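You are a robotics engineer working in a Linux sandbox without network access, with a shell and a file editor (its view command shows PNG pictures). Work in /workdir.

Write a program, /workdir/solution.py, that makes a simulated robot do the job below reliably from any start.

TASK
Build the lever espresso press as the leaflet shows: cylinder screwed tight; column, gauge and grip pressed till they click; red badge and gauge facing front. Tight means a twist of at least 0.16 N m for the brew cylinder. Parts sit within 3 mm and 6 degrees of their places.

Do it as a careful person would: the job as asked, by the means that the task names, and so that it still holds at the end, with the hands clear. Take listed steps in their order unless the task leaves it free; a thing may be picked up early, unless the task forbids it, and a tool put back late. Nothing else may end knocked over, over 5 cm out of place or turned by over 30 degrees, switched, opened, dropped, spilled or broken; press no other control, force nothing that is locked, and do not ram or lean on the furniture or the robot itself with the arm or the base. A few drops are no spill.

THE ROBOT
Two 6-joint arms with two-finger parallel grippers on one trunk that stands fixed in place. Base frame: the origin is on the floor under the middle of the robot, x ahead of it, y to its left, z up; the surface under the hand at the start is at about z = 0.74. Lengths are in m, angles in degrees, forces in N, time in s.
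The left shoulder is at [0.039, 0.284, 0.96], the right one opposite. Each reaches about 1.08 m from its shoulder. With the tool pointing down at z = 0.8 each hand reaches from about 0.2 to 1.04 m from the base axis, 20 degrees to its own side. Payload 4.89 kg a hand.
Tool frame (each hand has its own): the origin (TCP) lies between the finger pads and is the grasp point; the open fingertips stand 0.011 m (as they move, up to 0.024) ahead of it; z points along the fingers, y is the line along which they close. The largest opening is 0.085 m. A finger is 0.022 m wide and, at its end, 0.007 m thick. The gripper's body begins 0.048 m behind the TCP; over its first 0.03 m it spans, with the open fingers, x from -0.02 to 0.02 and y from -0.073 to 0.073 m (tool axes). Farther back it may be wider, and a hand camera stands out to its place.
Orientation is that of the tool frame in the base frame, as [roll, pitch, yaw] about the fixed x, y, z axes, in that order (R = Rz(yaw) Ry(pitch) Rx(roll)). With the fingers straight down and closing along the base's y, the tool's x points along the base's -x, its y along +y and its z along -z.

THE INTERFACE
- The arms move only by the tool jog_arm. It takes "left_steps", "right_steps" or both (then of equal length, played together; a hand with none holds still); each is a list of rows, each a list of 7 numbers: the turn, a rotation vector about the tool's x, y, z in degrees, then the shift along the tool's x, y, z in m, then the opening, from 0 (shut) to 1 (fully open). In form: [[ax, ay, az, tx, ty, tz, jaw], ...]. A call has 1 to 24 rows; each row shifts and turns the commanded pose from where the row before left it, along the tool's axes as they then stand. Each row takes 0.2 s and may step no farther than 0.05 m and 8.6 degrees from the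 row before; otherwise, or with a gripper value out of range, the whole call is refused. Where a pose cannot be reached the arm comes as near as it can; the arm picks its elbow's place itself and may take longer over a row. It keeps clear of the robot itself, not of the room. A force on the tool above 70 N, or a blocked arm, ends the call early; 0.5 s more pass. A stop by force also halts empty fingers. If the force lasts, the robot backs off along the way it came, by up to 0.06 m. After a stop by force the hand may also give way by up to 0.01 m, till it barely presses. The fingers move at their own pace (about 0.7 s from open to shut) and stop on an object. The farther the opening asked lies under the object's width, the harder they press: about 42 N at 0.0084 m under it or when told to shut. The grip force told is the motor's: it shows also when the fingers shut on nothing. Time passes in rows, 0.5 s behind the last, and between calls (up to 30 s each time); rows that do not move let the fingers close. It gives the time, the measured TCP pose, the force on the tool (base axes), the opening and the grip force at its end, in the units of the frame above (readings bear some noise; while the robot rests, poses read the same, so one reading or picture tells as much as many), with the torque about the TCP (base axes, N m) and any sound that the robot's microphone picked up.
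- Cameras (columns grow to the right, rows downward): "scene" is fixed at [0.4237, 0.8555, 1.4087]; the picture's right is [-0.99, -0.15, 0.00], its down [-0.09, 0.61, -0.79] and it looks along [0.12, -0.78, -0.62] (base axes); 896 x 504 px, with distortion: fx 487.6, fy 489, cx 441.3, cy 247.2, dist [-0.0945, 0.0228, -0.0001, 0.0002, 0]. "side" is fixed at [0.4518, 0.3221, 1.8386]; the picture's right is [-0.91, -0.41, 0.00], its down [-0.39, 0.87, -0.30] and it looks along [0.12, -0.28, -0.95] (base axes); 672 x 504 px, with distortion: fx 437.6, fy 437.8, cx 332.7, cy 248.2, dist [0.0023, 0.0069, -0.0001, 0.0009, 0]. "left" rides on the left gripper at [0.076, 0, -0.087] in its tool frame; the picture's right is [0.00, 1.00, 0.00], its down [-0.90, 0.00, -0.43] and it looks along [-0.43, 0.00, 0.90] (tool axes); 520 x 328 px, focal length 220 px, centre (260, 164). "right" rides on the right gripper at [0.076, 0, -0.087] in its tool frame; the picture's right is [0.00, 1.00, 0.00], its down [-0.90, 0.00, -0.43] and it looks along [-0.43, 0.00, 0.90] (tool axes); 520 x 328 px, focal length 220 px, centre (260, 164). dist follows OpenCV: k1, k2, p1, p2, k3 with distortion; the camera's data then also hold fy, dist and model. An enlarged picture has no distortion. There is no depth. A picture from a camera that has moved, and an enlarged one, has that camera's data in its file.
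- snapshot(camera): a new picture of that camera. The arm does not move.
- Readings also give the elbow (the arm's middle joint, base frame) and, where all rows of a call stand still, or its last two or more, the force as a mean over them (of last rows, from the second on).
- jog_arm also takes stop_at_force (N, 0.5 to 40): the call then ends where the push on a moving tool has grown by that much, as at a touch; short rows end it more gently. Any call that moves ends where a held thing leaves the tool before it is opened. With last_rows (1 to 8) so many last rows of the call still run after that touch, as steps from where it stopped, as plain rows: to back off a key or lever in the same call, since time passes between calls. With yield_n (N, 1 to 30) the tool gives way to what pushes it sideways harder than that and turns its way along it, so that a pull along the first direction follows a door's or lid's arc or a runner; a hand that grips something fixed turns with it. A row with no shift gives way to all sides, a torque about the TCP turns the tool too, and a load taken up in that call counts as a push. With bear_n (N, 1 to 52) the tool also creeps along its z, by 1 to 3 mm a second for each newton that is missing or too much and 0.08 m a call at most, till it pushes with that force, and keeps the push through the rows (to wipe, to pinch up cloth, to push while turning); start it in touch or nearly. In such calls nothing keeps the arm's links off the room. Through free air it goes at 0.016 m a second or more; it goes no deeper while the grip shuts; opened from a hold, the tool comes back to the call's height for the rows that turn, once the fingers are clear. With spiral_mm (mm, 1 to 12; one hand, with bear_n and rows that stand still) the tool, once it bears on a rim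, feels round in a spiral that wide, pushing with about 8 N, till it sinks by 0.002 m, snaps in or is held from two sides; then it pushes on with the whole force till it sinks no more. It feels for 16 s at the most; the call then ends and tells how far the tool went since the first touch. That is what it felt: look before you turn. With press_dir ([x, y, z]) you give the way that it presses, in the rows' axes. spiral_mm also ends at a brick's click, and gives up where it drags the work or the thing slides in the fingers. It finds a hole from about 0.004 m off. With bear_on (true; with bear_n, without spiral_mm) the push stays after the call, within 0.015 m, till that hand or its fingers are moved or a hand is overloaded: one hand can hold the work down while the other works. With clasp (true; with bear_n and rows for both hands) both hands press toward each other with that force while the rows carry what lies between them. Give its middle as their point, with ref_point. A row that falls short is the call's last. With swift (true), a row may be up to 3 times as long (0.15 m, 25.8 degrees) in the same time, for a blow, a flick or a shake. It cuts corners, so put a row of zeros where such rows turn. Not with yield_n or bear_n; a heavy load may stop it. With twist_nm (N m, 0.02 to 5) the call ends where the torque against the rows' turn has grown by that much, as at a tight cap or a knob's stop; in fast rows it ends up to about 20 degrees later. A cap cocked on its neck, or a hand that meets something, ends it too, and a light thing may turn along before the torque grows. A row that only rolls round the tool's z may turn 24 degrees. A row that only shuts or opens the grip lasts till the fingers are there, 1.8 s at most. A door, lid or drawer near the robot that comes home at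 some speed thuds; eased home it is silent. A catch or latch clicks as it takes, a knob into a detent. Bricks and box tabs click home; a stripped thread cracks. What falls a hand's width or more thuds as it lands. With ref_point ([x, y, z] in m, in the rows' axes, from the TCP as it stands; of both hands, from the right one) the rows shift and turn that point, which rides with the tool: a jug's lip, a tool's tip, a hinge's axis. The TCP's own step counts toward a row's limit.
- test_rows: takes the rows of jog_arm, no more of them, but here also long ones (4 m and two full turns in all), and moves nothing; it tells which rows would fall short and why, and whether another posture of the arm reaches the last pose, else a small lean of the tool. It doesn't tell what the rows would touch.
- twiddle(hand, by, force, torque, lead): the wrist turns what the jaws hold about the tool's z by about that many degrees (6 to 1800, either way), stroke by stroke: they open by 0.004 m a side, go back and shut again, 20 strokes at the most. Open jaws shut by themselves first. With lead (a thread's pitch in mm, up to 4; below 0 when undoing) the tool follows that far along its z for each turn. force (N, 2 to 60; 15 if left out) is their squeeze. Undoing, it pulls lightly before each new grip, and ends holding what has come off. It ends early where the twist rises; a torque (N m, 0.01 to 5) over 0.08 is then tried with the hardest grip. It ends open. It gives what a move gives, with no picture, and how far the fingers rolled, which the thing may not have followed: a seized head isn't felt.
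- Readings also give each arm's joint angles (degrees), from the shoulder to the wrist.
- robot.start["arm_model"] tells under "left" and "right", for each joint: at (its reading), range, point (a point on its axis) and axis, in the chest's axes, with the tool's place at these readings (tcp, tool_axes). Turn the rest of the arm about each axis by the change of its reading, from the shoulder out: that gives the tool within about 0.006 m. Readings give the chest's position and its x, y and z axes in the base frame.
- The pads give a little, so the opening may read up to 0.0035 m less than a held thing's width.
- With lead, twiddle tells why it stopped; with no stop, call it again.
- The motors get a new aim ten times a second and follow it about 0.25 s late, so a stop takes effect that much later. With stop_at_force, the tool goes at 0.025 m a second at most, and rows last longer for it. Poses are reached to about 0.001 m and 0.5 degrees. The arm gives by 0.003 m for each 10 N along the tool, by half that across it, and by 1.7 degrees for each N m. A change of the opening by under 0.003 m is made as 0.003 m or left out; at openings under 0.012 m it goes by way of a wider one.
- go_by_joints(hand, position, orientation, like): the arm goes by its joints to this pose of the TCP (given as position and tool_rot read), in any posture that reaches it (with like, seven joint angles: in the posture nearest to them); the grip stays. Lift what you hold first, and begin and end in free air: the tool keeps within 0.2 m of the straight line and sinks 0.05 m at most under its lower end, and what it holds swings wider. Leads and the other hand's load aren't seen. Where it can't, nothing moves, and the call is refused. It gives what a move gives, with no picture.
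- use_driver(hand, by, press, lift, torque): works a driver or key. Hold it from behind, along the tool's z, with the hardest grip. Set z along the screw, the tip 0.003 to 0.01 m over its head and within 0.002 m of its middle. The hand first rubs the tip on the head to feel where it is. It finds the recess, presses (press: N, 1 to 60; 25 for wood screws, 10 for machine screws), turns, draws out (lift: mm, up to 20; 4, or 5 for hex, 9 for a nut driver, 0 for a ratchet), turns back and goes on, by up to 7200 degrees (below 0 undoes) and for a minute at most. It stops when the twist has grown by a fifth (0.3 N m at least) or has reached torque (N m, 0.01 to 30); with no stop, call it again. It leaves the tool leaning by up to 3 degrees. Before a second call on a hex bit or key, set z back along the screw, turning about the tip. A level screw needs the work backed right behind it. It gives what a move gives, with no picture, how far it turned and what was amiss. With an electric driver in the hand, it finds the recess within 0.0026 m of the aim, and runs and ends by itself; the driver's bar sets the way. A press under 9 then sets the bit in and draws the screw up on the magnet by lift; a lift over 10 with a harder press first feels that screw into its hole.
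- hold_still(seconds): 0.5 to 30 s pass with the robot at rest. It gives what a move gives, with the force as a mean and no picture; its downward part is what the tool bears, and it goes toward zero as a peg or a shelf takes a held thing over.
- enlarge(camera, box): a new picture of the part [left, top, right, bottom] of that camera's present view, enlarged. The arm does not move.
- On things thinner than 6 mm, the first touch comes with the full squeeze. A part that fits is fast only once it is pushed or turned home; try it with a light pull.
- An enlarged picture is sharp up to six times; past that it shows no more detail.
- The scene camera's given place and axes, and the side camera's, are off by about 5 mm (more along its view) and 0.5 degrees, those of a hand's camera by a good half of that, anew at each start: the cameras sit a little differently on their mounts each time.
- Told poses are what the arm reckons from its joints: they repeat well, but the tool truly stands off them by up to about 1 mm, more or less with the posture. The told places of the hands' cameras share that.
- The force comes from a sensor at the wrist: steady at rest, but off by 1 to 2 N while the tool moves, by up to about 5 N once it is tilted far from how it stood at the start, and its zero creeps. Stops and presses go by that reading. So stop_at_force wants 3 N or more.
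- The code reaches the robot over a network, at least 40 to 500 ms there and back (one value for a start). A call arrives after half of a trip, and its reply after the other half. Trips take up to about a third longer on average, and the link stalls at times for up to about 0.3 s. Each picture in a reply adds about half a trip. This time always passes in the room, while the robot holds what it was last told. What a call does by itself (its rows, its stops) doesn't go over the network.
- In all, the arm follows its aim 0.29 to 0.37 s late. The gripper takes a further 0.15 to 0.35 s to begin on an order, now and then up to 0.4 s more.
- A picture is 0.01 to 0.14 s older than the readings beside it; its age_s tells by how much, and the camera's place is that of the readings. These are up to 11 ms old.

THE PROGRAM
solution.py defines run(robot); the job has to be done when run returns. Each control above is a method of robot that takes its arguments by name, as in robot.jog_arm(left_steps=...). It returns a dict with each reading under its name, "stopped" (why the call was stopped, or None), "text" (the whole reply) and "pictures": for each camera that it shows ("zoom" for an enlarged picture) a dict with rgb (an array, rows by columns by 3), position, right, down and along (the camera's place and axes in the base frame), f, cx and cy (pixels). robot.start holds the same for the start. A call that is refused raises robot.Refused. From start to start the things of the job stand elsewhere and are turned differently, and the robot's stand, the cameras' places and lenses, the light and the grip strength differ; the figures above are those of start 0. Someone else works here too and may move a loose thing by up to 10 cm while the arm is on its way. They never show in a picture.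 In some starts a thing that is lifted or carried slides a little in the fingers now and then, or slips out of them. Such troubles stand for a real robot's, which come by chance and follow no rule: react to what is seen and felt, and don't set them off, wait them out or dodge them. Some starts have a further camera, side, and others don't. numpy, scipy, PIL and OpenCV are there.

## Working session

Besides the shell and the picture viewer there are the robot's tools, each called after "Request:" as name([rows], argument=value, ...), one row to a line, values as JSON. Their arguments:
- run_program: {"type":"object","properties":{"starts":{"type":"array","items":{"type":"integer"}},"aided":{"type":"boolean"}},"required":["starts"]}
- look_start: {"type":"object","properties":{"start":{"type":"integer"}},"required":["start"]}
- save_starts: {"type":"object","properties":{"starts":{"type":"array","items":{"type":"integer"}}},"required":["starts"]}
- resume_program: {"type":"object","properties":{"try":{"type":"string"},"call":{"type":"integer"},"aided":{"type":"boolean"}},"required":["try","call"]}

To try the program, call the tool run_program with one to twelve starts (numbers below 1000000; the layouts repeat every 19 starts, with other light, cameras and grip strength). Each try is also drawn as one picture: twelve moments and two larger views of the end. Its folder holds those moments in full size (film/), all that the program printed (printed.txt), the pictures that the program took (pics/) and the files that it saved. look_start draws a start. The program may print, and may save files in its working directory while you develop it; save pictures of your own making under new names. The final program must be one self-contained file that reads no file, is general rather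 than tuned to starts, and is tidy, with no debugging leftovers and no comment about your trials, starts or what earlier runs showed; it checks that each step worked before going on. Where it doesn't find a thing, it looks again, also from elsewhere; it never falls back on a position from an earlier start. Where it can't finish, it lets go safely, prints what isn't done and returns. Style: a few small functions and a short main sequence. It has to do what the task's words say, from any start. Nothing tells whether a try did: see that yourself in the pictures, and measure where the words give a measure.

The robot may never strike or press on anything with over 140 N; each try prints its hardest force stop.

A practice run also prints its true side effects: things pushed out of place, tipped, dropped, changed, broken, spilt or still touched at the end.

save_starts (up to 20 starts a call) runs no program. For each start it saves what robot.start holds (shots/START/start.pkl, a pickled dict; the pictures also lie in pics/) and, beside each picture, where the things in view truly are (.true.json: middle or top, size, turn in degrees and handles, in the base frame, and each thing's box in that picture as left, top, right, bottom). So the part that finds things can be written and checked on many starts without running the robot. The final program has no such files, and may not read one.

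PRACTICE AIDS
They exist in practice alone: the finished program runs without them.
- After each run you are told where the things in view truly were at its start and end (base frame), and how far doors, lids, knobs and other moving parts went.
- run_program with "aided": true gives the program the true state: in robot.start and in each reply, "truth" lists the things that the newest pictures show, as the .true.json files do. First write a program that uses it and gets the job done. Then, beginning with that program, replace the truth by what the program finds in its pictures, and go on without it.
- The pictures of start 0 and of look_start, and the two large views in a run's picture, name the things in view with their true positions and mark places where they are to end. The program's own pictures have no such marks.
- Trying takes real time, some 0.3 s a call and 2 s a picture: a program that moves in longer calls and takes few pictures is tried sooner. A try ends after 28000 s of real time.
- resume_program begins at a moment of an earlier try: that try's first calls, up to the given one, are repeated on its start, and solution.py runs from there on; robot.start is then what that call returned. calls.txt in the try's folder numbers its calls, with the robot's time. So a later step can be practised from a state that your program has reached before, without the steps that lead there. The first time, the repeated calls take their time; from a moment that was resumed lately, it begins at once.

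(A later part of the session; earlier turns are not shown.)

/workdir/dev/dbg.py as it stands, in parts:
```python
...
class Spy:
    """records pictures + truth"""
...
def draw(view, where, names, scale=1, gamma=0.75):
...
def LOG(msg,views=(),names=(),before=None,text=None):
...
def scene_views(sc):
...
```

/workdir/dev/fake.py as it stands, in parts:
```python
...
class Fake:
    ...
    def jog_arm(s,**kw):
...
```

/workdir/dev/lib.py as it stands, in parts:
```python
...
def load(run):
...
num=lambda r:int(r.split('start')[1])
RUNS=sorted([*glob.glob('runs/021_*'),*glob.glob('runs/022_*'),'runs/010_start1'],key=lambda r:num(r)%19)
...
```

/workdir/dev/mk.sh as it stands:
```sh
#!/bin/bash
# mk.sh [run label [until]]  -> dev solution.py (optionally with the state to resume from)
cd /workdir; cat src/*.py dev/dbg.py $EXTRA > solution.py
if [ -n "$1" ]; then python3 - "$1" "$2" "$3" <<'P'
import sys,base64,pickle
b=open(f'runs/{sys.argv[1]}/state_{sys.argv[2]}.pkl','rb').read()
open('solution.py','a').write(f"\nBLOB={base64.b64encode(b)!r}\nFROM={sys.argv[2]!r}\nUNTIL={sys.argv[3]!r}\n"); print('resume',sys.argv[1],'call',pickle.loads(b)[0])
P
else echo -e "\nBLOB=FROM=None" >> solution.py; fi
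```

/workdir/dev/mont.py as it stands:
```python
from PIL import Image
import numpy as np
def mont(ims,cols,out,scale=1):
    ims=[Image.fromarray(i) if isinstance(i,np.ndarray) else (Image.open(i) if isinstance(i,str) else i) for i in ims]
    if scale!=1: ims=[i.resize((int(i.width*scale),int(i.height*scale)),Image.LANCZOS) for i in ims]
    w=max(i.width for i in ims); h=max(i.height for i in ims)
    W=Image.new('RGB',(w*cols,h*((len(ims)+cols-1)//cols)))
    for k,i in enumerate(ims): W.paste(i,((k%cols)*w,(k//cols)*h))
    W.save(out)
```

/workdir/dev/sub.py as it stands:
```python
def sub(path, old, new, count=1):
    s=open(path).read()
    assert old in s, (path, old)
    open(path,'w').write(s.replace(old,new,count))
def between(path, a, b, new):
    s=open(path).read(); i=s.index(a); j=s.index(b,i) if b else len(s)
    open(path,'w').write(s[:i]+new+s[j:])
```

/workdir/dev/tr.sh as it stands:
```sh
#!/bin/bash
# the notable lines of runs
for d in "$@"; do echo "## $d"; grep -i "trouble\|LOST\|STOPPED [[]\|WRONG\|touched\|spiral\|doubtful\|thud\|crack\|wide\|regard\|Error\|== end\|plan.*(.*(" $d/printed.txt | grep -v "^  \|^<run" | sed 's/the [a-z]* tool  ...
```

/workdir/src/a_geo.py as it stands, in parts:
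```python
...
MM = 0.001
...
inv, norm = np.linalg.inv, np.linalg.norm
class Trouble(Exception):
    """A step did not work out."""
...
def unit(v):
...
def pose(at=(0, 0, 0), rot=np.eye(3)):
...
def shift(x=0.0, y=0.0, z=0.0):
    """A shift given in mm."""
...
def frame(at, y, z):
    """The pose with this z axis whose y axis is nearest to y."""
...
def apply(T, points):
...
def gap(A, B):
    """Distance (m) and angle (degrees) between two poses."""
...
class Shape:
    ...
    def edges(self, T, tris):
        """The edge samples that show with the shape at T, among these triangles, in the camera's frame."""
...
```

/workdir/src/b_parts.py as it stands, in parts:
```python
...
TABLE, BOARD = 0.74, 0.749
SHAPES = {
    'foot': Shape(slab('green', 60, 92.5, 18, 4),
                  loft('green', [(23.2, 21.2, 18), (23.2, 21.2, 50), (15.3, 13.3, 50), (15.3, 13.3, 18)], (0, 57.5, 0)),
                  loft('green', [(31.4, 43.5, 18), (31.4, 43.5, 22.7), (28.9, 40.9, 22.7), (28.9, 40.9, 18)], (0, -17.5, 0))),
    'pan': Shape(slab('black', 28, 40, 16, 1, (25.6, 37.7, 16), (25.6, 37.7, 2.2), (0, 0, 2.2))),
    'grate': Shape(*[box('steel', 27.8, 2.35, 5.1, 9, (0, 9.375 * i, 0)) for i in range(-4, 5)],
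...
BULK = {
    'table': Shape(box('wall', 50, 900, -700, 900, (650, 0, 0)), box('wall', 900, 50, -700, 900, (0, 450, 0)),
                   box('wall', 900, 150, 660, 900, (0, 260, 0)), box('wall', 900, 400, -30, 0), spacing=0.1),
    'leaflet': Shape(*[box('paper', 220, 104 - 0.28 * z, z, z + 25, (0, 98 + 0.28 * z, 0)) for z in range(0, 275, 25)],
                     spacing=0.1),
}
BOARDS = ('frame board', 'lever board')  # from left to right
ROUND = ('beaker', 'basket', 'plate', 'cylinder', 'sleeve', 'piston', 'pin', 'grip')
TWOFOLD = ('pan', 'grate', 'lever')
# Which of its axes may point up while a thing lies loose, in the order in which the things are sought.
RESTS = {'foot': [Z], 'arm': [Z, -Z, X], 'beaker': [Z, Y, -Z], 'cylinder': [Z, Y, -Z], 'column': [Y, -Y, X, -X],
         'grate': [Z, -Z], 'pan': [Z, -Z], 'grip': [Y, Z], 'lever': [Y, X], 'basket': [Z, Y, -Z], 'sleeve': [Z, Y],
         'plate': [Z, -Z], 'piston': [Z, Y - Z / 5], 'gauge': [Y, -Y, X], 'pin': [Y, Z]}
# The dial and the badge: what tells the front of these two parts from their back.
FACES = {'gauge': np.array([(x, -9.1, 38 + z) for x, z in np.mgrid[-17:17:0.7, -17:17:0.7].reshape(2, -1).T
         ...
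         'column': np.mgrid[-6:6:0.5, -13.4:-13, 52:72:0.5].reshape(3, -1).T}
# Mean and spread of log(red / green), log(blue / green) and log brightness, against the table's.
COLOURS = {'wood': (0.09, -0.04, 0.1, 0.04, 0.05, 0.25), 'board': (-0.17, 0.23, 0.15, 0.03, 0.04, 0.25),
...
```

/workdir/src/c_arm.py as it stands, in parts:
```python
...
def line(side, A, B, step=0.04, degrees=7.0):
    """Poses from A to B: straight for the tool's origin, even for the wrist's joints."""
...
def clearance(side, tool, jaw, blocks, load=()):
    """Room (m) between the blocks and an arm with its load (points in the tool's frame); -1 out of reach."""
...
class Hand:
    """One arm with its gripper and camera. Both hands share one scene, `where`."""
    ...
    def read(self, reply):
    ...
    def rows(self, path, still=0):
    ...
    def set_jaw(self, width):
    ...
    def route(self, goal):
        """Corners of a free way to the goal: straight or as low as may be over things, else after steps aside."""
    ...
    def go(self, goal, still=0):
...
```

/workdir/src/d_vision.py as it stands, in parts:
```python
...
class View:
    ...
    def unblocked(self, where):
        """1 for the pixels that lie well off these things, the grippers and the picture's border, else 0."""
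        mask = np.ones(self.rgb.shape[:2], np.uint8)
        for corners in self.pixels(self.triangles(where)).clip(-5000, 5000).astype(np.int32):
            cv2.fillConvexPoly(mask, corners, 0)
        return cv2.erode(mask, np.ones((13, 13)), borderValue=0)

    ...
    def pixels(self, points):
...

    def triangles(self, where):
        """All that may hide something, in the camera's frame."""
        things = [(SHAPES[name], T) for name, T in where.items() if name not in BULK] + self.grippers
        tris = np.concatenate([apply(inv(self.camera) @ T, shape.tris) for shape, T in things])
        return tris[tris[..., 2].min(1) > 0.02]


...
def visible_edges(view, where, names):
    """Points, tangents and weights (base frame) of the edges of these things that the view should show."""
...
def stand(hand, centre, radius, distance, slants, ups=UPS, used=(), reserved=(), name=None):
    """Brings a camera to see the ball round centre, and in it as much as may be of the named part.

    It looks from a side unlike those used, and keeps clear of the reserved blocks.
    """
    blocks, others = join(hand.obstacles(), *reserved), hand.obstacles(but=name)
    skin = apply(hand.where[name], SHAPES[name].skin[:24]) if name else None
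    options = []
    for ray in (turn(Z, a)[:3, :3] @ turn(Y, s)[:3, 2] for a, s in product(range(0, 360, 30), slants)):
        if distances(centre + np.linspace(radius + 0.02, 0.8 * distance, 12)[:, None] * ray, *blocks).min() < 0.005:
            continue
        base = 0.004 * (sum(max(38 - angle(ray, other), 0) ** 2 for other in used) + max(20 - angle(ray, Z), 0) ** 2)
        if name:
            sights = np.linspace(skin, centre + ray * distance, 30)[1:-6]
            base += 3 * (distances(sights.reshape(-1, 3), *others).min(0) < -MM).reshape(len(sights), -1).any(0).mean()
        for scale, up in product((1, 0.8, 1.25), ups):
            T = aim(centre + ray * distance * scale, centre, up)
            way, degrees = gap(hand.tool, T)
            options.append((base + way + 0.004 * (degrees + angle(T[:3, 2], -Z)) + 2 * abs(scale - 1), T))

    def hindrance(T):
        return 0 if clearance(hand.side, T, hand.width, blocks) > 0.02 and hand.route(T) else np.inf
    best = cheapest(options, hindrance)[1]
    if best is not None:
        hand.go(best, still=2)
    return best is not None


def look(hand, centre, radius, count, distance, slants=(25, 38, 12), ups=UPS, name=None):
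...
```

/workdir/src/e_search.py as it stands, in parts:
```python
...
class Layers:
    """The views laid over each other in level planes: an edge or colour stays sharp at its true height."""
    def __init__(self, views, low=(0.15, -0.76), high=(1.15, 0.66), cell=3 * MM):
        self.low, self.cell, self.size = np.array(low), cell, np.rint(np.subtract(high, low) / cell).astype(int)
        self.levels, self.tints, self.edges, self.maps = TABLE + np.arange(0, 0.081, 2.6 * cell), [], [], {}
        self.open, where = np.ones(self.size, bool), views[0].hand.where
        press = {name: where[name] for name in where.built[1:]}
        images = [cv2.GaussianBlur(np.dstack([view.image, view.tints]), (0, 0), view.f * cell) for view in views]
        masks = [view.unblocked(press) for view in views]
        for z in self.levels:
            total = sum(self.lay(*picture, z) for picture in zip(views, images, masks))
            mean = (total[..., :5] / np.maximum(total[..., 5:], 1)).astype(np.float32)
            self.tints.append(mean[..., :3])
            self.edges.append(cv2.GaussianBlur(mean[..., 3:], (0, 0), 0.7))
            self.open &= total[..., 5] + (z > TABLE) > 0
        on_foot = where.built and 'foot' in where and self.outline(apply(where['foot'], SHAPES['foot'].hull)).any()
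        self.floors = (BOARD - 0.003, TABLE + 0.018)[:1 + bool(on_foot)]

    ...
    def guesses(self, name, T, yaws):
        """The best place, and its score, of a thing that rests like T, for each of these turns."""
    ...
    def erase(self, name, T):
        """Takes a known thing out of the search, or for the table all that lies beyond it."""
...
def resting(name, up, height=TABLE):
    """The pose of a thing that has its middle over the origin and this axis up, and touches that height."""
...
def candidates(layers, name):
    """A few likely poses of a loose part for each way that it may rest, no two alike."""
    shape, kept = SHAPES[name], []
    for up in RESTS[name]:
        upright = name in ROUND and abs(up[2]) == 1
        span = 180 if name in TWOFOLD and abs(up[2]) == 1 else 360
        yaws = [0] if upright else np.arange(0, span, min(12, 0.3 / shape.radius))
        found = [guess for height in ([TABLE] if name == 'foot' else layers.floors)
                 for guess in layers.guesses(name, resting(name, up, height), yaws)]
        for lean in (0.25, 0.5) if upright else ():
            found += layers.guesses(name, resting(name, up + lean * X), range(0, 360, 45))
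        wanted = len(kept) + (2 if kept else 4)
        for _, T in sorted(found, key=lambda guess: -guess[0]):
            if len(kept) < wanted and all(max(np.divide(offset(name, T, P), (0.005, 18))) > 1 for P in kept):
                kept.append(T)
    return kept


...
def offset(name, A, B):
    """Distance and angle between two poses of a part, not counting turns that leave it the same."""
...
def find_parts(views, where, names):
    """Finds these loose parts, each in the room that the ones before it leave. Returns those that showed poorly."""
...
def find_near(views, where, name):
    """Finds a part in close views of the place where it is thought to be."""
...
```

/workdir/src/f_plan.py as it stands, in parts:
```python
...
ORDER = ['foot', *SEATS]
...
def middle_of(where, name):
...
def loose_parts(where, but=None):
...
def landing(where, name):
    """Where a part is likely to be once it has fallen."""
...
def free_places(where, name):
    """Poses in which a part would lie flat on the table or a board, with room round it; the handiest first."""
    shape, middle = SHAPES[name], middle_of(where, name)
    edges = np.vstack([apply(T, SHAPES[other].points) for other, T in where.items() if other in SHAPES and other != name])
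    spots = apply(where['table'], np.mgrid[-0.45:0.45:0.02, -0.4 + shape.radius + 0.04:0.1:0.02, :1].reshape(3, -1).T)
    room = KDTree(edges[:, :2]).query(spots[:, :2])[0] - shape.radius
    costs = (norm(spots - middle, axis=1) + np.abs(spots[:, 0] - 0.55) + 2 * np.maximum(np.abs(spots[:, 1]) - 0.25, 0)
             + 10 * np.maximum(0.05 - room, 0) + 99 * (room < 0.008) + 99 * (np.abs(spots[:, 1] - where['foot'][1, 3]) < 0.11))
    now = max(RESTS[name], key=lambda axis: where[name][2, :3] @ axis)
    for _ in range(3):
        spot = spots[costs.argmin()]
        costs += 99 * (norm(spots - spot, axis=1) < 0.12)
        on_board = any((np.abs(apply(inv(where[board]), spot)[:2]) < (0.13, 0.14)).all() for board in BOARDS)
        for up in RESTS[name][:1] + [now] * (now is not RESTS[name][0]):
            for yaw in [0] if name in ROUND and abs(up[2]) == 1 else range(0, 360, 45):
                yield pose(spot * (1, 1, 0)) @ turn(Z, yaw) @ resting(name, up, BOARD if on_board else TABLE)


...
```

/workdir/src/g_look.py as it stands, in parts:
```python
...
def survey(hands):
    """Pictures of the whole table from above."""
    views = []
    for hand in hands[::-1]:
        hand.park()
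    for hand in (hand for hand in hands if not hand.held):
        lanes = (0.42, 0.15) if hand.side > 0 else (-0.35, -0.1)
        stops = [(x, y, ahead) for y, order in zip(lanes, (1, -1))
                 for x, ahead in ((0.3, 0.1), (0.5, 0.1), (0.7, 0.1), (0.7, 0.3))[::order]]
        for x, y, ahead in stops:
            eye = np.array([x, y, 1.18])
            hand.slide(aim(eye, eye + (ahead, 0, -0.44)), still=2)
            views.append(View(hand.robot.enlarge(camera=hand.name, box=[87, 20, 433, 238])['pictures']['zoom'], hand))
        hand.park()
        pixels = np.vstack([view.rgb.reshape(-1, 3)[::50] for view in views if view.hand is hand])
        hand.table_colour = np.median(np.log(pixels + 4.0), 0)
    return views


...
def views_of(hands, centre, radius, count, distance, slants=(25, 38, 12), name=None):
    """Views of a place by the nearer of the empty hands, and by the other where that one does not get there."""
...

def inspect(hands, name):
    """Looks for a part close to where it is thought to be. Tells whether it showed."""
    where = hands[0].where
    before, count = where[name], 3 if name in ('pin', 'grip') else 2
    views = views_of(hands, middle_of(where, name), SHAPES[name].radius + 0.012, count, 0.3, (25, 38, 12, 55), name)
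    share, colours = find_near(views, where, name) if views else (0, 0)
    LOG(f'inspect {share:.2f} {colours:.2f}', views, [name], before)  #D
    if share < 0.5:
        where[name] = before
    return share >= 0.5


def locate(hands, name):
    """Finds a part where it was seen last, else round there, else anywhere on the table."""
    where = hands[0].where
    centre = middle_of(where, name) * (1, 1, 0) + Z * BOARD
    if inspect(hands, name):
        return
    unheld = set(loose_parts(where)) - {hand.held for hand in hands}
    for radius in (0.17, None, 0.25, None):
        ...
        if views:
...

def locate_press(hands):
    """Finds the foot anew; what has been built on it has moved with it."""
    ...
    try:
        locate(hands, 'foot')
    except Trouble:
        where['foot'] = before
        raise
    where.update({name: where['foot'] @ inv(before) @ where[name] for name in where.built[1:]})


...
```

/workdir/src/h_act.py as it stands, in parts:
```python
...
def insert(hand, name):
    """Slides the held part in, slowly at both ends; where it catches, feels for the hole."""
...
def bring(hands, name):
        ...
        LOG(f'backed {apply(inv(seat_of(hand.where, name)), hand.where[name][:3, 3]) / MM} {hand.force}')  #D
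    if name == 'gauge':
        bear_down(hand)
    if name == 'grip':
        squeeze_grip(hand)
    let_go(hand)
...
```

```bash
cd /workdir; export OMP_NUM_THREADS=1 OPENBLAS_NUM_THREADS=1; cat > /tmp/ed.py <<'P'
import sys; sys.path.insert(0,'dev')
from sub import *
between('src/b_parts.py',"RESTS = {","# The dial and",'''RESTS = {'foot': [Z], 'arm': [Z, Y / 6 - Z, X, -X - Y / 2], 'beaker': [Z, Y, -Z], 'cylinder': [Z, Y, -Z],
         'column': [Y, -Y, X, -X], 'grate': [Z, -Z], 'pan': [Z, -Z, X], 'grip': [Y, Z, -Z], 'lever': [Y, X],
         'basket': [Z, Y + Z / 6, -Z], 'sleeve': [Z, Y], 'plate': [Z, -Z], 'piston': [Z, Y - Z / 5],
         'gauge': [Y, -Y, X + Z / 2, -Z], 'pin': [Y, Z]}
''')
f='src/d_vision.py'
sub(f,"self.pixels(self.triangles(where)).clip","self.pixels(self.triangles(where, ())).clip")
sub(f,'''    def triangles(self, where):
        """All that may hide something, in the camera's frame."""
        things = [(SHAPES[name], T) for name, T in where.items() if name not in BULK] + self.grippers''','''    def triangles(self, where, but=BULK):
        """All that may hide something, in the camera's frame."""
        things = [((SHAPES | BULK)[name], T) for name, T in where.items() if name not in but] + self.grippers''')
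sub(f,'''        if name:
            sights''','''        if name == 'gauge':
            base += 2 * (abs(ray @ hand.where[name][:3, 1]) < 0.5)
        if name:
            sights''')
sub(f,"return 0 if clearance(hand.side, T, hand.width, blocks) > 0.02 and","return 0 if clearance(hand.side, T, 85, blocks) > 0.02 and")
sub(f,'''        hand.go(best, still=2)
''','''        hand.go(best, still=2)
        if hand.jaw < 85 and hand.jaw < 1000 * radius:
            hand.set_jaw(85)
''')
f='src/e_search.py'
sub(f,"        press = {name: where[name] for name in where.built[1:]}\n","        tall = {name: T for name, T in where.items() if name in ('leaflet', *where.built[1:])}\n")
sub(f,"view.unblocked(press)","view.unblocked(tall)")
sub(f,'''        upright = name in ROUND and abs(up[2]) == 1
        span = 180 if name in TWOFOLD and abs(up[2]) == 1 else 360''','''        upright = name in ROUND and not up[:2].any()
        span = 180 if name in TWOFOLD and not up[:2].any() else 360''')
f='src/f_plan.py'
sub(f,"now = max(RESTS[name], key=lambda axis: where[name][2, :3] @ axis)","now = max(RESTS[name], key=lambda axis: where[name][2, :3] @ unit(axis))")
sub(f,"if name in ROUND and abs(up[2]) == 1 else range(0, 360, 45)","if name in ROUND and not up[:2].any() else range(0, 360, 45)")
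f='src/g_look.py'
sub(f,'''(-0.35, -0.1)
        stops''','''(-0.35, -0.1)
        hand.jaw = 85
        stops''')
between(f,"def inspect(","def locate(",'''def inspect(hands, name):
    """Looks for a part close to where it is thought to be, till two looks agree. Tells whether it showed."""
    where = hands[0].where
    first, count = where[name], 3 if name in ('pin', 'grip') else 2
    for _ in range(3):
        before = where[name]
        views = views_of(hands, middle_of(where, name), SHAPES[name].radius + 0.012, count, 0.3, (25, 38, 12, 55), name)
        share, colours = find_near(views, where, name) if views else (0, 0)
        LOG(f'inspect {share:.2f} {colours:.2f}', views, [name], before)  #D
        if share < 0.5:
            break
        if max(np.divide(offset(name, before, where[name]), (0.012, 25))) < 1:
            return True
    where[name] = first
    return False


''')
P
python3 /tmp/ed.py; grep -n "def resting" -A4 src/e_search.py; cat > dev/t.py <<'P'
exec(open('dev/lib.py').read())
scs=pickle.load(open('runs/025_start6/scenes.pkl','rb'))
for call in(621,660):
    sc=[s for s in scs if s['call']==call][0]; vs=scene_views(sc); w=sc['where']; w['gauge']=shift(680,-300,750)
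    t0=time.time(); print(find_parts(vs,w,['gauge']),middle_of(w,'gauge'),sc['truth']['gauge']['centre'],[round(r[2],2) for r in DEBUG],time.time()-t0)
P
python3 dev/t.py; cat dev/det.py
```

```text
107:def resting(name, up, height=TABLE):
108-    """The pose of a thing that has its middle over the origin and this axis up, and touches that height."""
109-    T = inv(frame((0, 0, 0), X + Y if abs(up[2]) > 0.5 else Z, up)) @ pose(-SHAPES[name].middle)
110-    return pose(Z * (height - apply(T, SHAPES[name].points)[:, 2].min())) @ T
111-
[] [ 0.53 -0.1   0.78] [0.539, -0.275, 0.756] [np.float64(0.73), np.float64(0.72), np.float64(0.72), np.float64(0.73), np.float64(0.73), np.float64(0.72), np.float64(0.74), np.float64(0.56), np.float64(0.56), np.float64(0.62), np.float64(0.61), np.float64(0.63), np.float64(0.6), np.float64(0.57), np.float64(0.59), np.float64(0.61), np.float64(0.6), np.float64(0.69)] 8.596725463867188
['gauge'] [0.79 0.27 0.76] [0.539, -0.275, 0.756] [np.float64(0.59), np.float64(0.49), np.float64(0.51), np.float64(0.49), np.float64(0.51), np.float64(0.42), np.float64(0.37), np.float64(0.51), np.float64(0.36), np.float64(0.49), np.float64(0.48), np.float64(0.49), np.float64(0.52), np.float64(0.55), np.float64(0.51), np.float64(0.51), np.float64(0.45), np.float64(0.51)] 22.81424045562744
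exec(open('dev/lib.py').read())
only=sys.argv[2:]
for run in RUNS[int(sys.argv[1])::2]:
    truth,gt,L,R,views=load(run); t0=time.time()
    sv=[v for v in views if v.tag=='survey']
    where={n:gt[n] for n in('table','leaflet','foot',*BOARDS)}
    find_parts(sv,where,list(RESTS)[1:]); out=[]; t1=time.time()
    for n in list(RESTS)[1:]:
        d,a=offset(n,where[n],gt[n])
        if d>.006 or a>20: out.append(f"{n}({d*1000:.0f},{a:.0f})")
    print(num(run),'survey:',*out,end=' '); out=[]
    for n in list(RESTS)[1:]:
        vs=[v for v in views if v.tag==n][:2]
        if not vs: continue
        where[n]=where[n] if offset(n,where[n],gt[n])[0]<0.03 else gt[n]@shift(5,5,5)@turn(Z,70); q=find_near(vs,where,n); d,a=offset(n,where[n],gt[n])
        right=max([r[0] for r in DEBUG if offset(n,r[1],gt[n])[1]<20],default=0); wrong=max([r[0] for r in DEBUG if offset(n,r[1],gt[n])[1]>40],default=0)
        if d>.002 or a>5 or q[0]<.55 or right-wrong<.04: out.append(f"{n[:4]}{len(vs)} {q[0]*100:.0f}/{q[1]*100:.0f}{(right-wrong)*100:+.0f}"+(f" BAD({d*1000:.0f},{a:.0f})" if d>.002 or a>5 else ''))
    print('| close:',*out,flush=True)
```

```bash
cd /workdir; export OMP_NUM_THREADS=1 OPENBLAS_NUM_THREADS=1; cat > dev/t.py <<'P'
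exec(open('dev/lib.py').read())
scs=pickle.load(open('runs/025_start6/scenes.pkl','rb'))
sc=[s for s in scs if s['call']==621][0]; vs=scene_views(sc); w=sc['where']; del w['gauge']
layers=Layers(vs)
for name in set(w)-set(w.built): layers.erase(name,w[name])
for up in RESTS['gauge']:
    g=sorted([x for h in layers.floors for x in layers.guesses('gauge',resting('gauge',up,h),range(0,360,10))],key=lambda g:-g[0])
    print(up,[(round(float(s),2),apply(T,SHAPES['gauge'].middle)) for s,T in g[:3]])
w['gauge']=shift(680,-300,750)
find_parts(vs,w,['gauge']); print(middle_of(w,'gauge'),DEBUG[0][3])
e=np.hstack([np.clip(norm(layers.edges[k],axis=2)*layers.open*255,0,255).astype(np.uint8)[100:260,60:260] for k in (0,2,3,5)])
cv2.imwrite('/tmp/a.png',np.vstack([np.hstack([draw(v,w,['gauge']) for v in vs])[...,::-1],cv2.resize(np.dstack([e]*3),(1560,312))]))
P
python3 dev/t.py
```

```text
[0. 1. 0.] [(0.49, array([0.8 , 0.04, 0.77])), (0.48, array([0.8 , 0.04, 0.77])), (0.46, array([ 0.6 , -0.24,  0.76]))]
[-0. -1. -0.] [(0.48, array([0.81, 0.05, 0.76])), (0.47, array([0.81, 0.05, 0.76])), (0.47, array([ 0.67, -0.23,  0.77]))]
[1.  0.  0.5] [(0.69, array([ 0.76, -0.3 ,  0.77])), (0.69, array([ 0.76, -0.28,  0.77])), (0.68, array([ 0.76, -0.28,  0.77]))]
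[-0. -0. -1.] [(0.67, array([ 0.76, -0.29,  0.79])), (0.63, array([ 0.76, -0.29,  0.79])), (0.63, array([ 0.59, -0.27,  0.79]))]
[ 0.53 -0.1   0.78] 0.05623268
```

View /tmp/a.png

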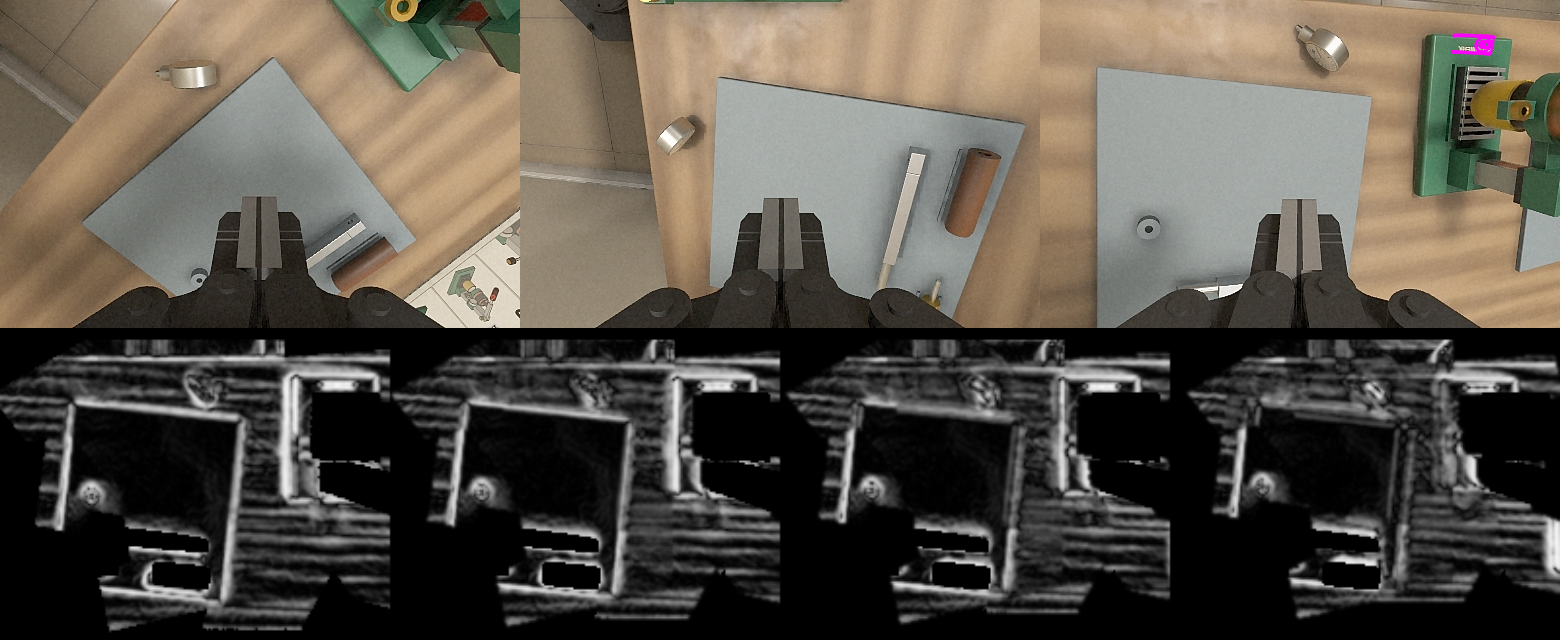

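```bash
cd /workdir; export OMP_NUM_THREADS=1 OPENBLAS_NUM_THREADS=1; cat >> src/e_search.py <<'P'


def strange_spots(views, where, name):
    """The places on the table with sharp edges that no other thing accounts for, the likeliest first."""
    flat, known = ('foot', *BOARDS), {other: T for other, T in where.items() if other not in (name, 'table')}
    cells = apply(where['table'], np.stack(np.mgrid[-0.59:0.59:0.004, -0.394:0.39:0.004, 0.015:1], -1)[:, :, 0])
    lettering = apply(where['foot'], np.linspace((-22, -77, 18), (22, -77, 18), 12) * MM)
    brink = apply(where['table'], np.linspace((-0.6, -0.4, 0), (0.6, -0.4, 0), 400))
    total = np.zeros((*cells.shape[:2], 2))
    for view in views:
        clear = view.unblocked({other: T for other, T in known.items() if other not in flat}).astype(np.float32)
        sharp = (norm(np.dstack(np.gradient(view.image, axis=(0, 1))), axis=2) > 0.55 * view.grain) * clear
        lines = visible_edges(view, known, [other for other in flat if other != name])[:, :3]
        for x, y, z in apply(inv(view.camera), np.vstack([lines, lettering, brink])):
            if z > 0.1:
                cv2.circle(sharp, view.pixels(np.array([x, y, z])).astype(int), int(4 + 3 * MM * view.f / z), 0, -1)
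        uv = view.pixels(apply(inv(view.camera), cells)).astype(np.float32)
        total += cv2.remap(cv2.blur(np.dstack([sharp, clear]), (5, 5)), uv, None, cv2.INTER_LINEAR)
        MAPS.append(sharp)  #D
    density = cv2.GaussianBlur(total[..., 0] / (total[..., 1] + 0.5), (0, 0), 1.5 + SHAPES[name].radius / 0.012)
    MAPS.append(density.copy())  #D
    least = max(0.25 * density.max(), 0.006)
    while density.max() > least:
        spot = cells[np.unravel_index(density.argmax(), density.shape)]
        density[norm(cells - spot, axis=2) < SHAPES[name].radius + 0.02] = 0
        yield spot


MAPS = []  #D
P
cat > dev/t.py <<'P'
exec(open('dev/lib.py').read())
scs=pickle.load(open('runs/025_start6/scenes.pkl','rb')); rows=[]; dens=[]
for call in (621,660,306):
    sc=[s for s in scs if s['call']==call][0]; vs=scene_views(sc); w=sc['where']; MAPS.clear(); t0=time.time(); n=sc['names'][0]
    print(list(strange_spots(vs,w,n)),sc['truth'][n]['centre'],MAPS[-1].max(),time.time()-t0)
    k=[0,1,2] if len(vs)==3 else [9,10,14]
    rows.append(np.hstack([np.where(MAPS[i][...,None]>0,np.uint8([255,0,255]),vs[i].rgb) for i in k])); dens.append(cv2.resize(np.clip(MAPS[-1].T[::1,::1]*2000,0,255).astype(np.uint8),(520,346)))
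cv2.imwrite('/tmp/a.png',np.vstack([*rows,np.dstack([np.hstack(dens)]*3)])[...,::-1])
P
python3 dev/t.py
```

```text
[array([ 0.55, -0.27,  0.76]), array([ 0.57, -0.14,  0.76]), array([ 0.62, -0.14,  0.76]), array([ 0.67, -0.14,  0.76])] [0.539, -0.275, 0.756] 0.33729995791037776 0.21941733360290527
[array([1.11, 0.5 , 0.76]), array([ 0.55, -0.27,  0.76]), array([1.16, 0.5 , 0.76]), array([1.23, 0.05, 0.76]), array([0.98, 0.5 , 0.76]), array([1.11, 0.44, 0.76]), array([1.17, 0.05, 0.76]), array([1.09, 0.06, 0.76]), array([1.24, 0.31, 0.76]), array([1.19, 0.38, 0.76]), array([1.24, 0.36, 0.76]), array([1.09, 0.12, 0.76]), array([1.24, 0.46, 0.76]), array([0.98, 0.43, 0.76]), array([1.16, 0.1 , 0.76]), array([ 1.22, -0.68,  0.76]), array([1.1 , 0.39, 0.76]), array([1.16, 0.44, 0.76]), array([1.17, 0.  , 0.76]), array([1.24, 0.18, 0.76]), array([1.24, 0.26, 0.76]), array([1.12, 0.02, 0.76]), array([1.06, 0.5 , 0.76]), array([1.09, 0.17, 0.76]), array([1.24, 0.1 , 0.76]), array([1.16, 0.2 , 0.76]), array([1.23, 0.41, 0.76]), array([1.16, 0.34, 0.76]), array([0.98, 0.17, 0.76]), array([1.13, 0.14, 0.76]), array([1.1 , 0.34, 0.76]), array([0.89, 0.5 , 0.76]), array([0.99, 0.32, 0.76]), array([ 1.11, -0.68,  0.76]), array([0.99, 0.38, 0.76]), array([1.08, 0.22, 0.76]), array([1.04, 0.14, 0.76]), array([ 0.91, -0.14,  0.76]), array([ 1.23, -0.06,  0.76]), array([0.98, 0.22, 0.76]), array([0.98, 0.12, 0.76]), array([1.14, 0.24, 0.76]), array([ 0.91, -0.09,  0.76]), array([ 0.63, -0.13,  0.76]), array([ 0.91, -0.2 ,  0.76]), array([ 1.17, -0.05,  0.76]), array([ 0.65, -0.04,  0.76]), array([ 1.15, -0.58,  0.76]), array([1.  , 0.27, 0.76]), array([ 1.07, -0.  ,  0.76]), array([1.04, 0.09, 0.76]), array([1.05, 0.26, 0.76]), array([1.04, 0.19, 0.76]), array([ 1.17, -0.68,  0.76]), array([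 1.2 , -0.63,  0.76]), array([0.69, 0.5 , 0.76])] [0.539, -0.275, 0.756] 0.36595085209951683 0.8476972579956055
[array([0.68, 0.28, 0.76]), array([0.7 , 0.38, 0.76]), array([0.63, 0.5 , 0.76]), array([ 0.58, -0.02,  0.76])] [0.689, 0.303, 0.766] 0.25030008164614653 0.13800501823425293
```

View /tmp/a.png

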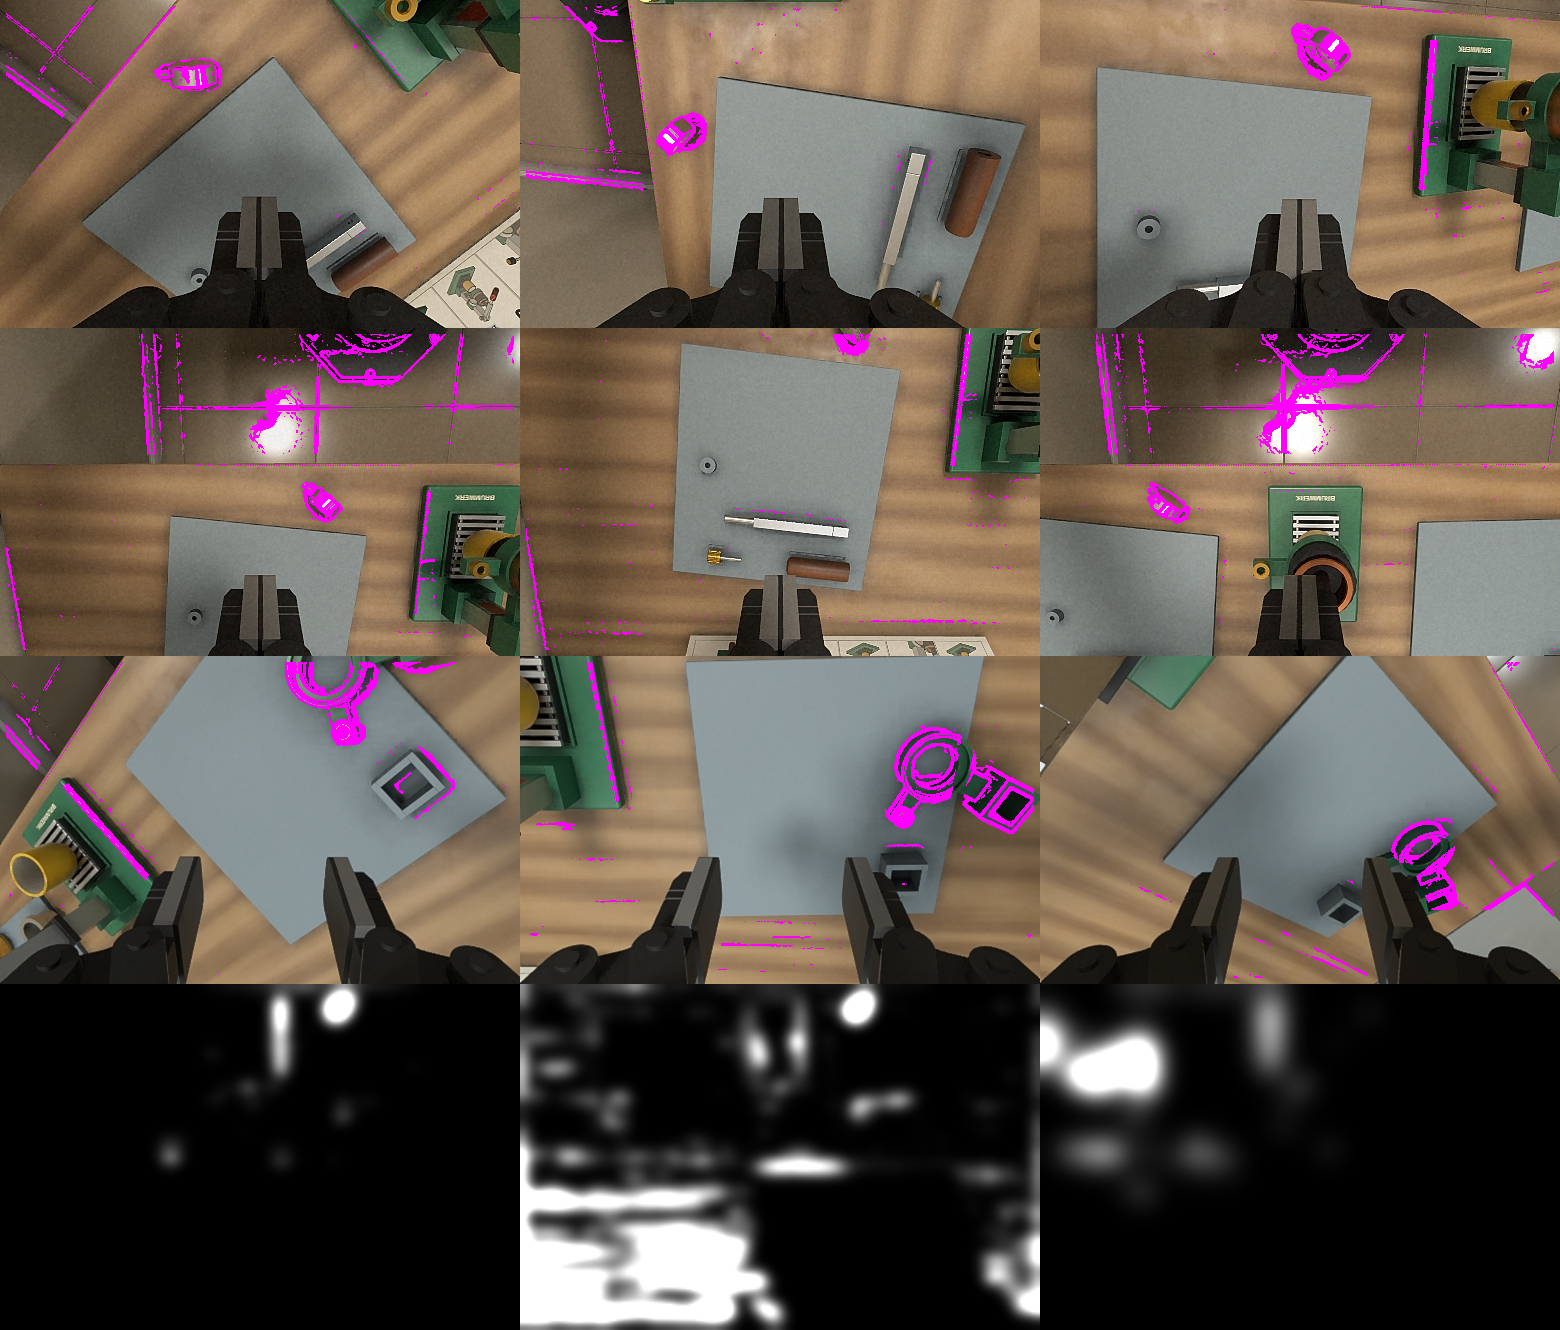

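```bash
cd /workdir; export OMP_NUM_THREADS=1 OPENBLAS_NUM_THREADS=1; cat > /tmp/ed.py <<'P'
import sys; sys.path.insert(0,'dev')
from sub import *
between('src/e_search.py',"def strange_spots",None,'''def strange_edges(view, where, cells):
    """Per cell: the doubled angle of a sharp edge that none of these things accounts for, 1 if there is one, 1 if seen."""
    flat = [name for name in ('foot', *BOARDS) if name in where]
    seen = view.unblocked({name: T for name, T in where.items() if name not in (*flat, 'table')})
    known = [visible_edges(view, where, flat)[:, :3], apply(where['table'], np.linspace((-0.6, -0.4, 0), (0.6, -0.4, 0), 400))]
    if 'foot' in where:
        known.append(apply(where['foot'], LETTERING))
    plain = seen.copy()
    for point in apply(inv(view.camera), np.vstack(known)):
        if point[2] > 0.1:
            cv2.circle(plain, view.pixels(point).astype(int), int(4 + 3 * MM * view.f / point[2]), 0, -1)
    uv = view.pixels(apply(inv(view.camera), cells)).astype(np.float32)
    dx, dy = np.gradient(cv2.remap(view.image, uv, None, cv2.INTER_LINEAR), axis=(0, 1))
    xx, yy, xy = (dx * dx).sum(2), (dy * dy).sum(2), (dx * dy).sum(2)
    sharp = (xx + yy > (0.75 * view.grain) ** 2) * cv2.remap(plain, uv, None, cv2.INTER_NEAREST) / (xx + yy + 1e-6)
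    return np.dstack([sharp * (xx - yy), sharp * 2 * xy, sharp * (xx + yy), cv2.remap(seen, uv, None, cv2.INTER_NEAREST)])


def strange_spots(views, where, name):
    """The places with edges, in more than one direction, that no other thing accounts for; the likeliest first."""
    cell, radius = 1.7 * MM, SHAPES[name].radius
    cells = apply(where['table'], np.stack(np.mgrid[-0.59:0.59:cell, -0.395:0.25:cell, 0.015:1], -1)[:, :, 0])
    total = sum(strange_edges(view, {other: T for other, T in where.items() if other != name}, cells) for view in views)
    mean = cv2.GaussianBlur(total[..., :3] / (total[..., 3:] + 0.5), (0, 0), (0.004 + radius / 3) / cell)
    density = mean[..., 2] - 0.85 * norm(mean[..., :2], axis=2)
    MAPS.append(density.copy())  #D
    least = max(0.25 * density.max(), 0.003)
    while density.max() > least:
        spot = cells[np.unravel_index(density.argmax(), density.shape)]
        MAPS.append(density.max())  #D
        density[norm(cells - spot, axis=2) < radius + 0.02] = 0
        yield spot


MAPS = []  #D
''')
sub('src/b_parts.py',"# Mean and spread of log","LETTERING = np.linspace((-22, -77, 18), (22, -77, 18), 12) * MM  # on the foot\n# Mean and spread of log")
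P
python3 /tmp/ed.py; cat > dev/t.py <<'P'
exec(open('dev/lib.py').read())
scs=pickle.load(open('runs/025_start6/scenes.pkl','rb'))
for call in (621,660,306):
    sc=[s for s in scs if s['call']==call][0]; vs=scene_views(sc); w=sc['where']; MAPS.clear(); t0=time.time(); n=sc['names'][0]
    print([s[:2] for s in strange_spots(vs,w,n)],sc['truth'][n]['centre'],np.array(MAPS[1:])*100,time.time()-t0)
# each part as the unknown one in the first surveys
for run in RUNS[:19:3]:
    truth,gt,L,R,views=load(run); sv=[v for v in views if v.tag=='survey']; out=[]
    for n in('pin','gauge','lever','plate','grate','column'):
        MAPS.clear(); sp=list(strange_spots(sv,gt,n)); d=[norm((s-middle_of(gt,n))[:2]) for s in sp]
        out.append(f"{n} {np.round(np.array(d[:3])*1000).astype(int)} {np.round(np.array(MAPS[1:4])*100,1)}")
    print(num(run),*out,flush=True)
P
python3 dev/t.py
```

```text
[array([ 0.55, -0.27])] [0.539, -0.275, 0.756] [44.47] 0.3083822727203369
[array([ 0.55, -0.27]), array([ 0.63, -0.14])] [0.539, -0.275, 0.756] [41.02 11.81] 1.2099804878234863
[array([0.68, 0.28]), array([0.7 , 0.37])] [0.689, 0.303, 0.766] [28.7  24.56] 0.26252102851867676
19 pin [ 17 631 923] [10.4  9.1  8.9] gauge [  14  711 1001] [15.2  8.5  7.4] lever [ 65  45 538] [6.4 5.7 4.1] plate [ 15 654 963] [16.   9.1  8.8] grate [27 43 61] [20.4 15.4  7.4] column [ 23 105 149] [10.3  4.6  3.6]
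22 pin [ 15 663  29] [8.5 5.4 5. ] gauge [ 6 44] [21.4  7.6] lever [ 66  44 605] [6.7 4.9 2.6] plate [ 20  25 745] [11.6  8.3  5.3] grate [17 59 52] [21.4 11.2  8.4] column [  7 120 134] [8.6 5.1 2.9]
25 pin [ 14 259 598] [10.6  6.1  6. ] gauge [ 11  40 197] [21.9  7.6  6.3] lever [ 70  41 707] [7.6 4.7 3.4] plate [ 14 146 464] [16.6  6.1  5.8] grate [21 51 53] [27.8 15.6 11.6] column [ 95  33 513] [9.  7.3 2.6]
28 pin [ 12 238 116] [10.7  6.1  5.9] gauge [ 13 140 267] [19.2  5.5  5. ] lever [ 67  38 363] [6.4 5.3 2.6] plate [ 14  35 122] [17.4  6.6  6. ] grate [17 54 56] [20.   8.9  6.4] column [  5 123 131] [9.1 5.  2.4]
12 pin [ 16  28 463] [10.3  5.8  5.5] gauge [9] [21.1] lever [ 69  46 367] [6.8 5.1 2.9] plate [ 14  31 428] [18.1  9.   5.4] grate [20 50 58] [22.6  8.9  7.8] column [  6 121 133] [6.8 3.  2.9]
15 pin [ 14 308 888] [9.7 6.2 5.8] gauge [10 41] [23.   7.5] lever [ 68  41 541] [6.7 4.7 3.1] plate [ 12  32 204] [17.3  9.2  6.1] grate [23 46] [24.9 12. ] column [ 23 106 147] [9.1 5.1 2.5]
18 pin [ 11 591 257] [8.  6.6 6.1] gauge [ 15 583 119] [12.9  6.4  5.7] lever [ 65  44 485] [6.8 5.  4.2] plate [ 14 441 172] [16.8  6.6  6. ] grate [17 53] [22.7  8.4] column [ 16 142 346] [9.7 3.4 2.9]
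```

```bash
cd /workdir; export OMP_NUM_THREADS=1 OPENBLAS_NUM_THREADS=1; cat > /tmp/ed.py <<'P'
import sys; sys.path.insert(0,'dev')
from sub import *
between('src/e_search.py',"    MAPS.append(density.copy())",None,'''    least, spots = max(0.35 * density.max(), 0.035), []
    while density.max() > least and len(spots) < 3:
        spot = cells[np.unravel_index(density.argmax(), density.shape)]
        density[norm(cells - spot, axis=2) < radius + 0.02] = 0
        for _ in range(4):
            spot = np.average(cells, (0, 1), mean[..., 2] * (norm(cells - spot, axis=2) < radius + 0.01))
        if all(norm(spot - other) > radius for other in spots):
            spots.append(spot)
    return spots
''')
between('src/g_look.py',"    centre = middle_of(where, name) * (1, 1, 0) + Z * BOARD\n","def locate_press",'''    last, centre = where[name], middle_of(where, name) * (1, 1, 0) + Z * BOARD
    if inspect(hands, name):
        return
    for radius in (0.2, None, 0.28, None):
        views = views_of(hands, centre, radius, 3, 0.38) if radius else survey(hands)
        LOG('wide', views, [name])  #D
        for spot in strange_spots(views, where, name) if views else ():
            LOG(f'spot {spot}')  #D
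            where[name] = pose(spot * (1, 1, 0)) @ resting(name, RESTS[name][0], TABLE)
            if inspect(hands, name):
                return
        if views and not radius:
            unheld = set(loose_parts(where)) - {hand.held for hand in hands}
            find_parts(views, where, [other for other in RESTS if other in unheld | {name}])
            if inspect(hands, name):
                return
    where[name] = last
    raise Trouble(f'the {name} was not found')


''')
sub('src/g_look.py','''    try:
        locate(hands, 'foot')
    except Trouble:
        where['foot'] = before
        raise
''','''    locate(hands, 'foot')
''')
sub('src/g_look.py','''        views = views_of(hands, middle_of(where, name), SHAPES[name].radius + 0.012, count, 0.3, (25, 38, 12, 55), name)
''','''        views = views_of(hands, middle_of(where, name), SHAPES[name].radius + 0.015, count, 0.3, (25, 38, 12, 55), name)
''')
sub('src/g_look.py',"        if share < 0.5:\n            break","        if share < 0.5 or colours < 0.15:\n            break")
P
python3 /tmp/ed.py; cat > dev/stress.py <<'P'

# ---- dev: let each part fall once on its way, and tell where the search misses it
DROPS=set(ORDER[1:]); RNG=np.random.default_rng(int(time.time())); _go=Hand.go; _locate=locate
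def _dropping(self,goal,still=0):
    name=self.held
    if name in DROPS and gap(self.tool,goal)[0]>0.08:
        DROPS.discard(name); way=self.route(goal)
        path=[T for a,b in zip(way,way[1:]) if not np.allclose(a,b) for T in line(self.side,a,b)]
        k=int(RNG.integers(0,max(1,min(len(path)-3,9)))); rows=self.rows(path[:k+4])
        for r in rows[k:]: r[6]=min(1,(self.width+12)/85)
        self.held=None; self.read(self.robot.jog_arm(**{self.name+'_steps':rows})); self.jaw=min(85,self.width)
        self.where[name]=self.tool@self.grasp; LOG(f'DROP row {k} of {len(path)} at {middle_of(self.where,name)}')
        self.where[name]=landing(self.where,name); raise Trouble(f'the {name} was let fall')
    return _go(self,goal,still)
Hand.go=_dropping
def locate(hands,name):
    where=hands[0].where; t0=Spy.me.calls
    try: _locate(hands,name); ok=True
    except Trouble: ok=False
    t=Spy.me.truth.get(name); miss=norm(middle_of(where,name)-t['centre']) if t else 0
    if name not in DROPS and name!='foot': LOG(f'landed {t["centre"]} tilt {t["tilt"]} up {where[name][2,:3]} in foot frame {apply(inv(where["foot"]),t["centre"])*1000} miss {miss*1000:.0f} calls {Spy.me.calls-t0}')
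    if not ok or miss>0.015:
        LOG(f'MISS found={ok}')
        if t['centre'][2]<0.7: raise SystemError('fell off')
        where[name]=pose(np.array(t['centre'])-middle_of(where,name))@where[name]
        if not inspect(hands,name): raise Trouble('not seen at its true place')
P
sed -i 's/spiral\\|doubtful/spiral\\|DROP\\|landed\\|MISS\\|doubtful/' dev/tr.sh; grep -h "inspect" runs/02[345]*/printed.txt | awk '$4>0.6{print $5,$2}' | sort -n | head -5; EXTRA=dev/stress.py bash dev/mk.sh
```

```text
0.36 cylinder:
0.47 column:
0.48 column:
0.48 column:
0.48 lever:
```

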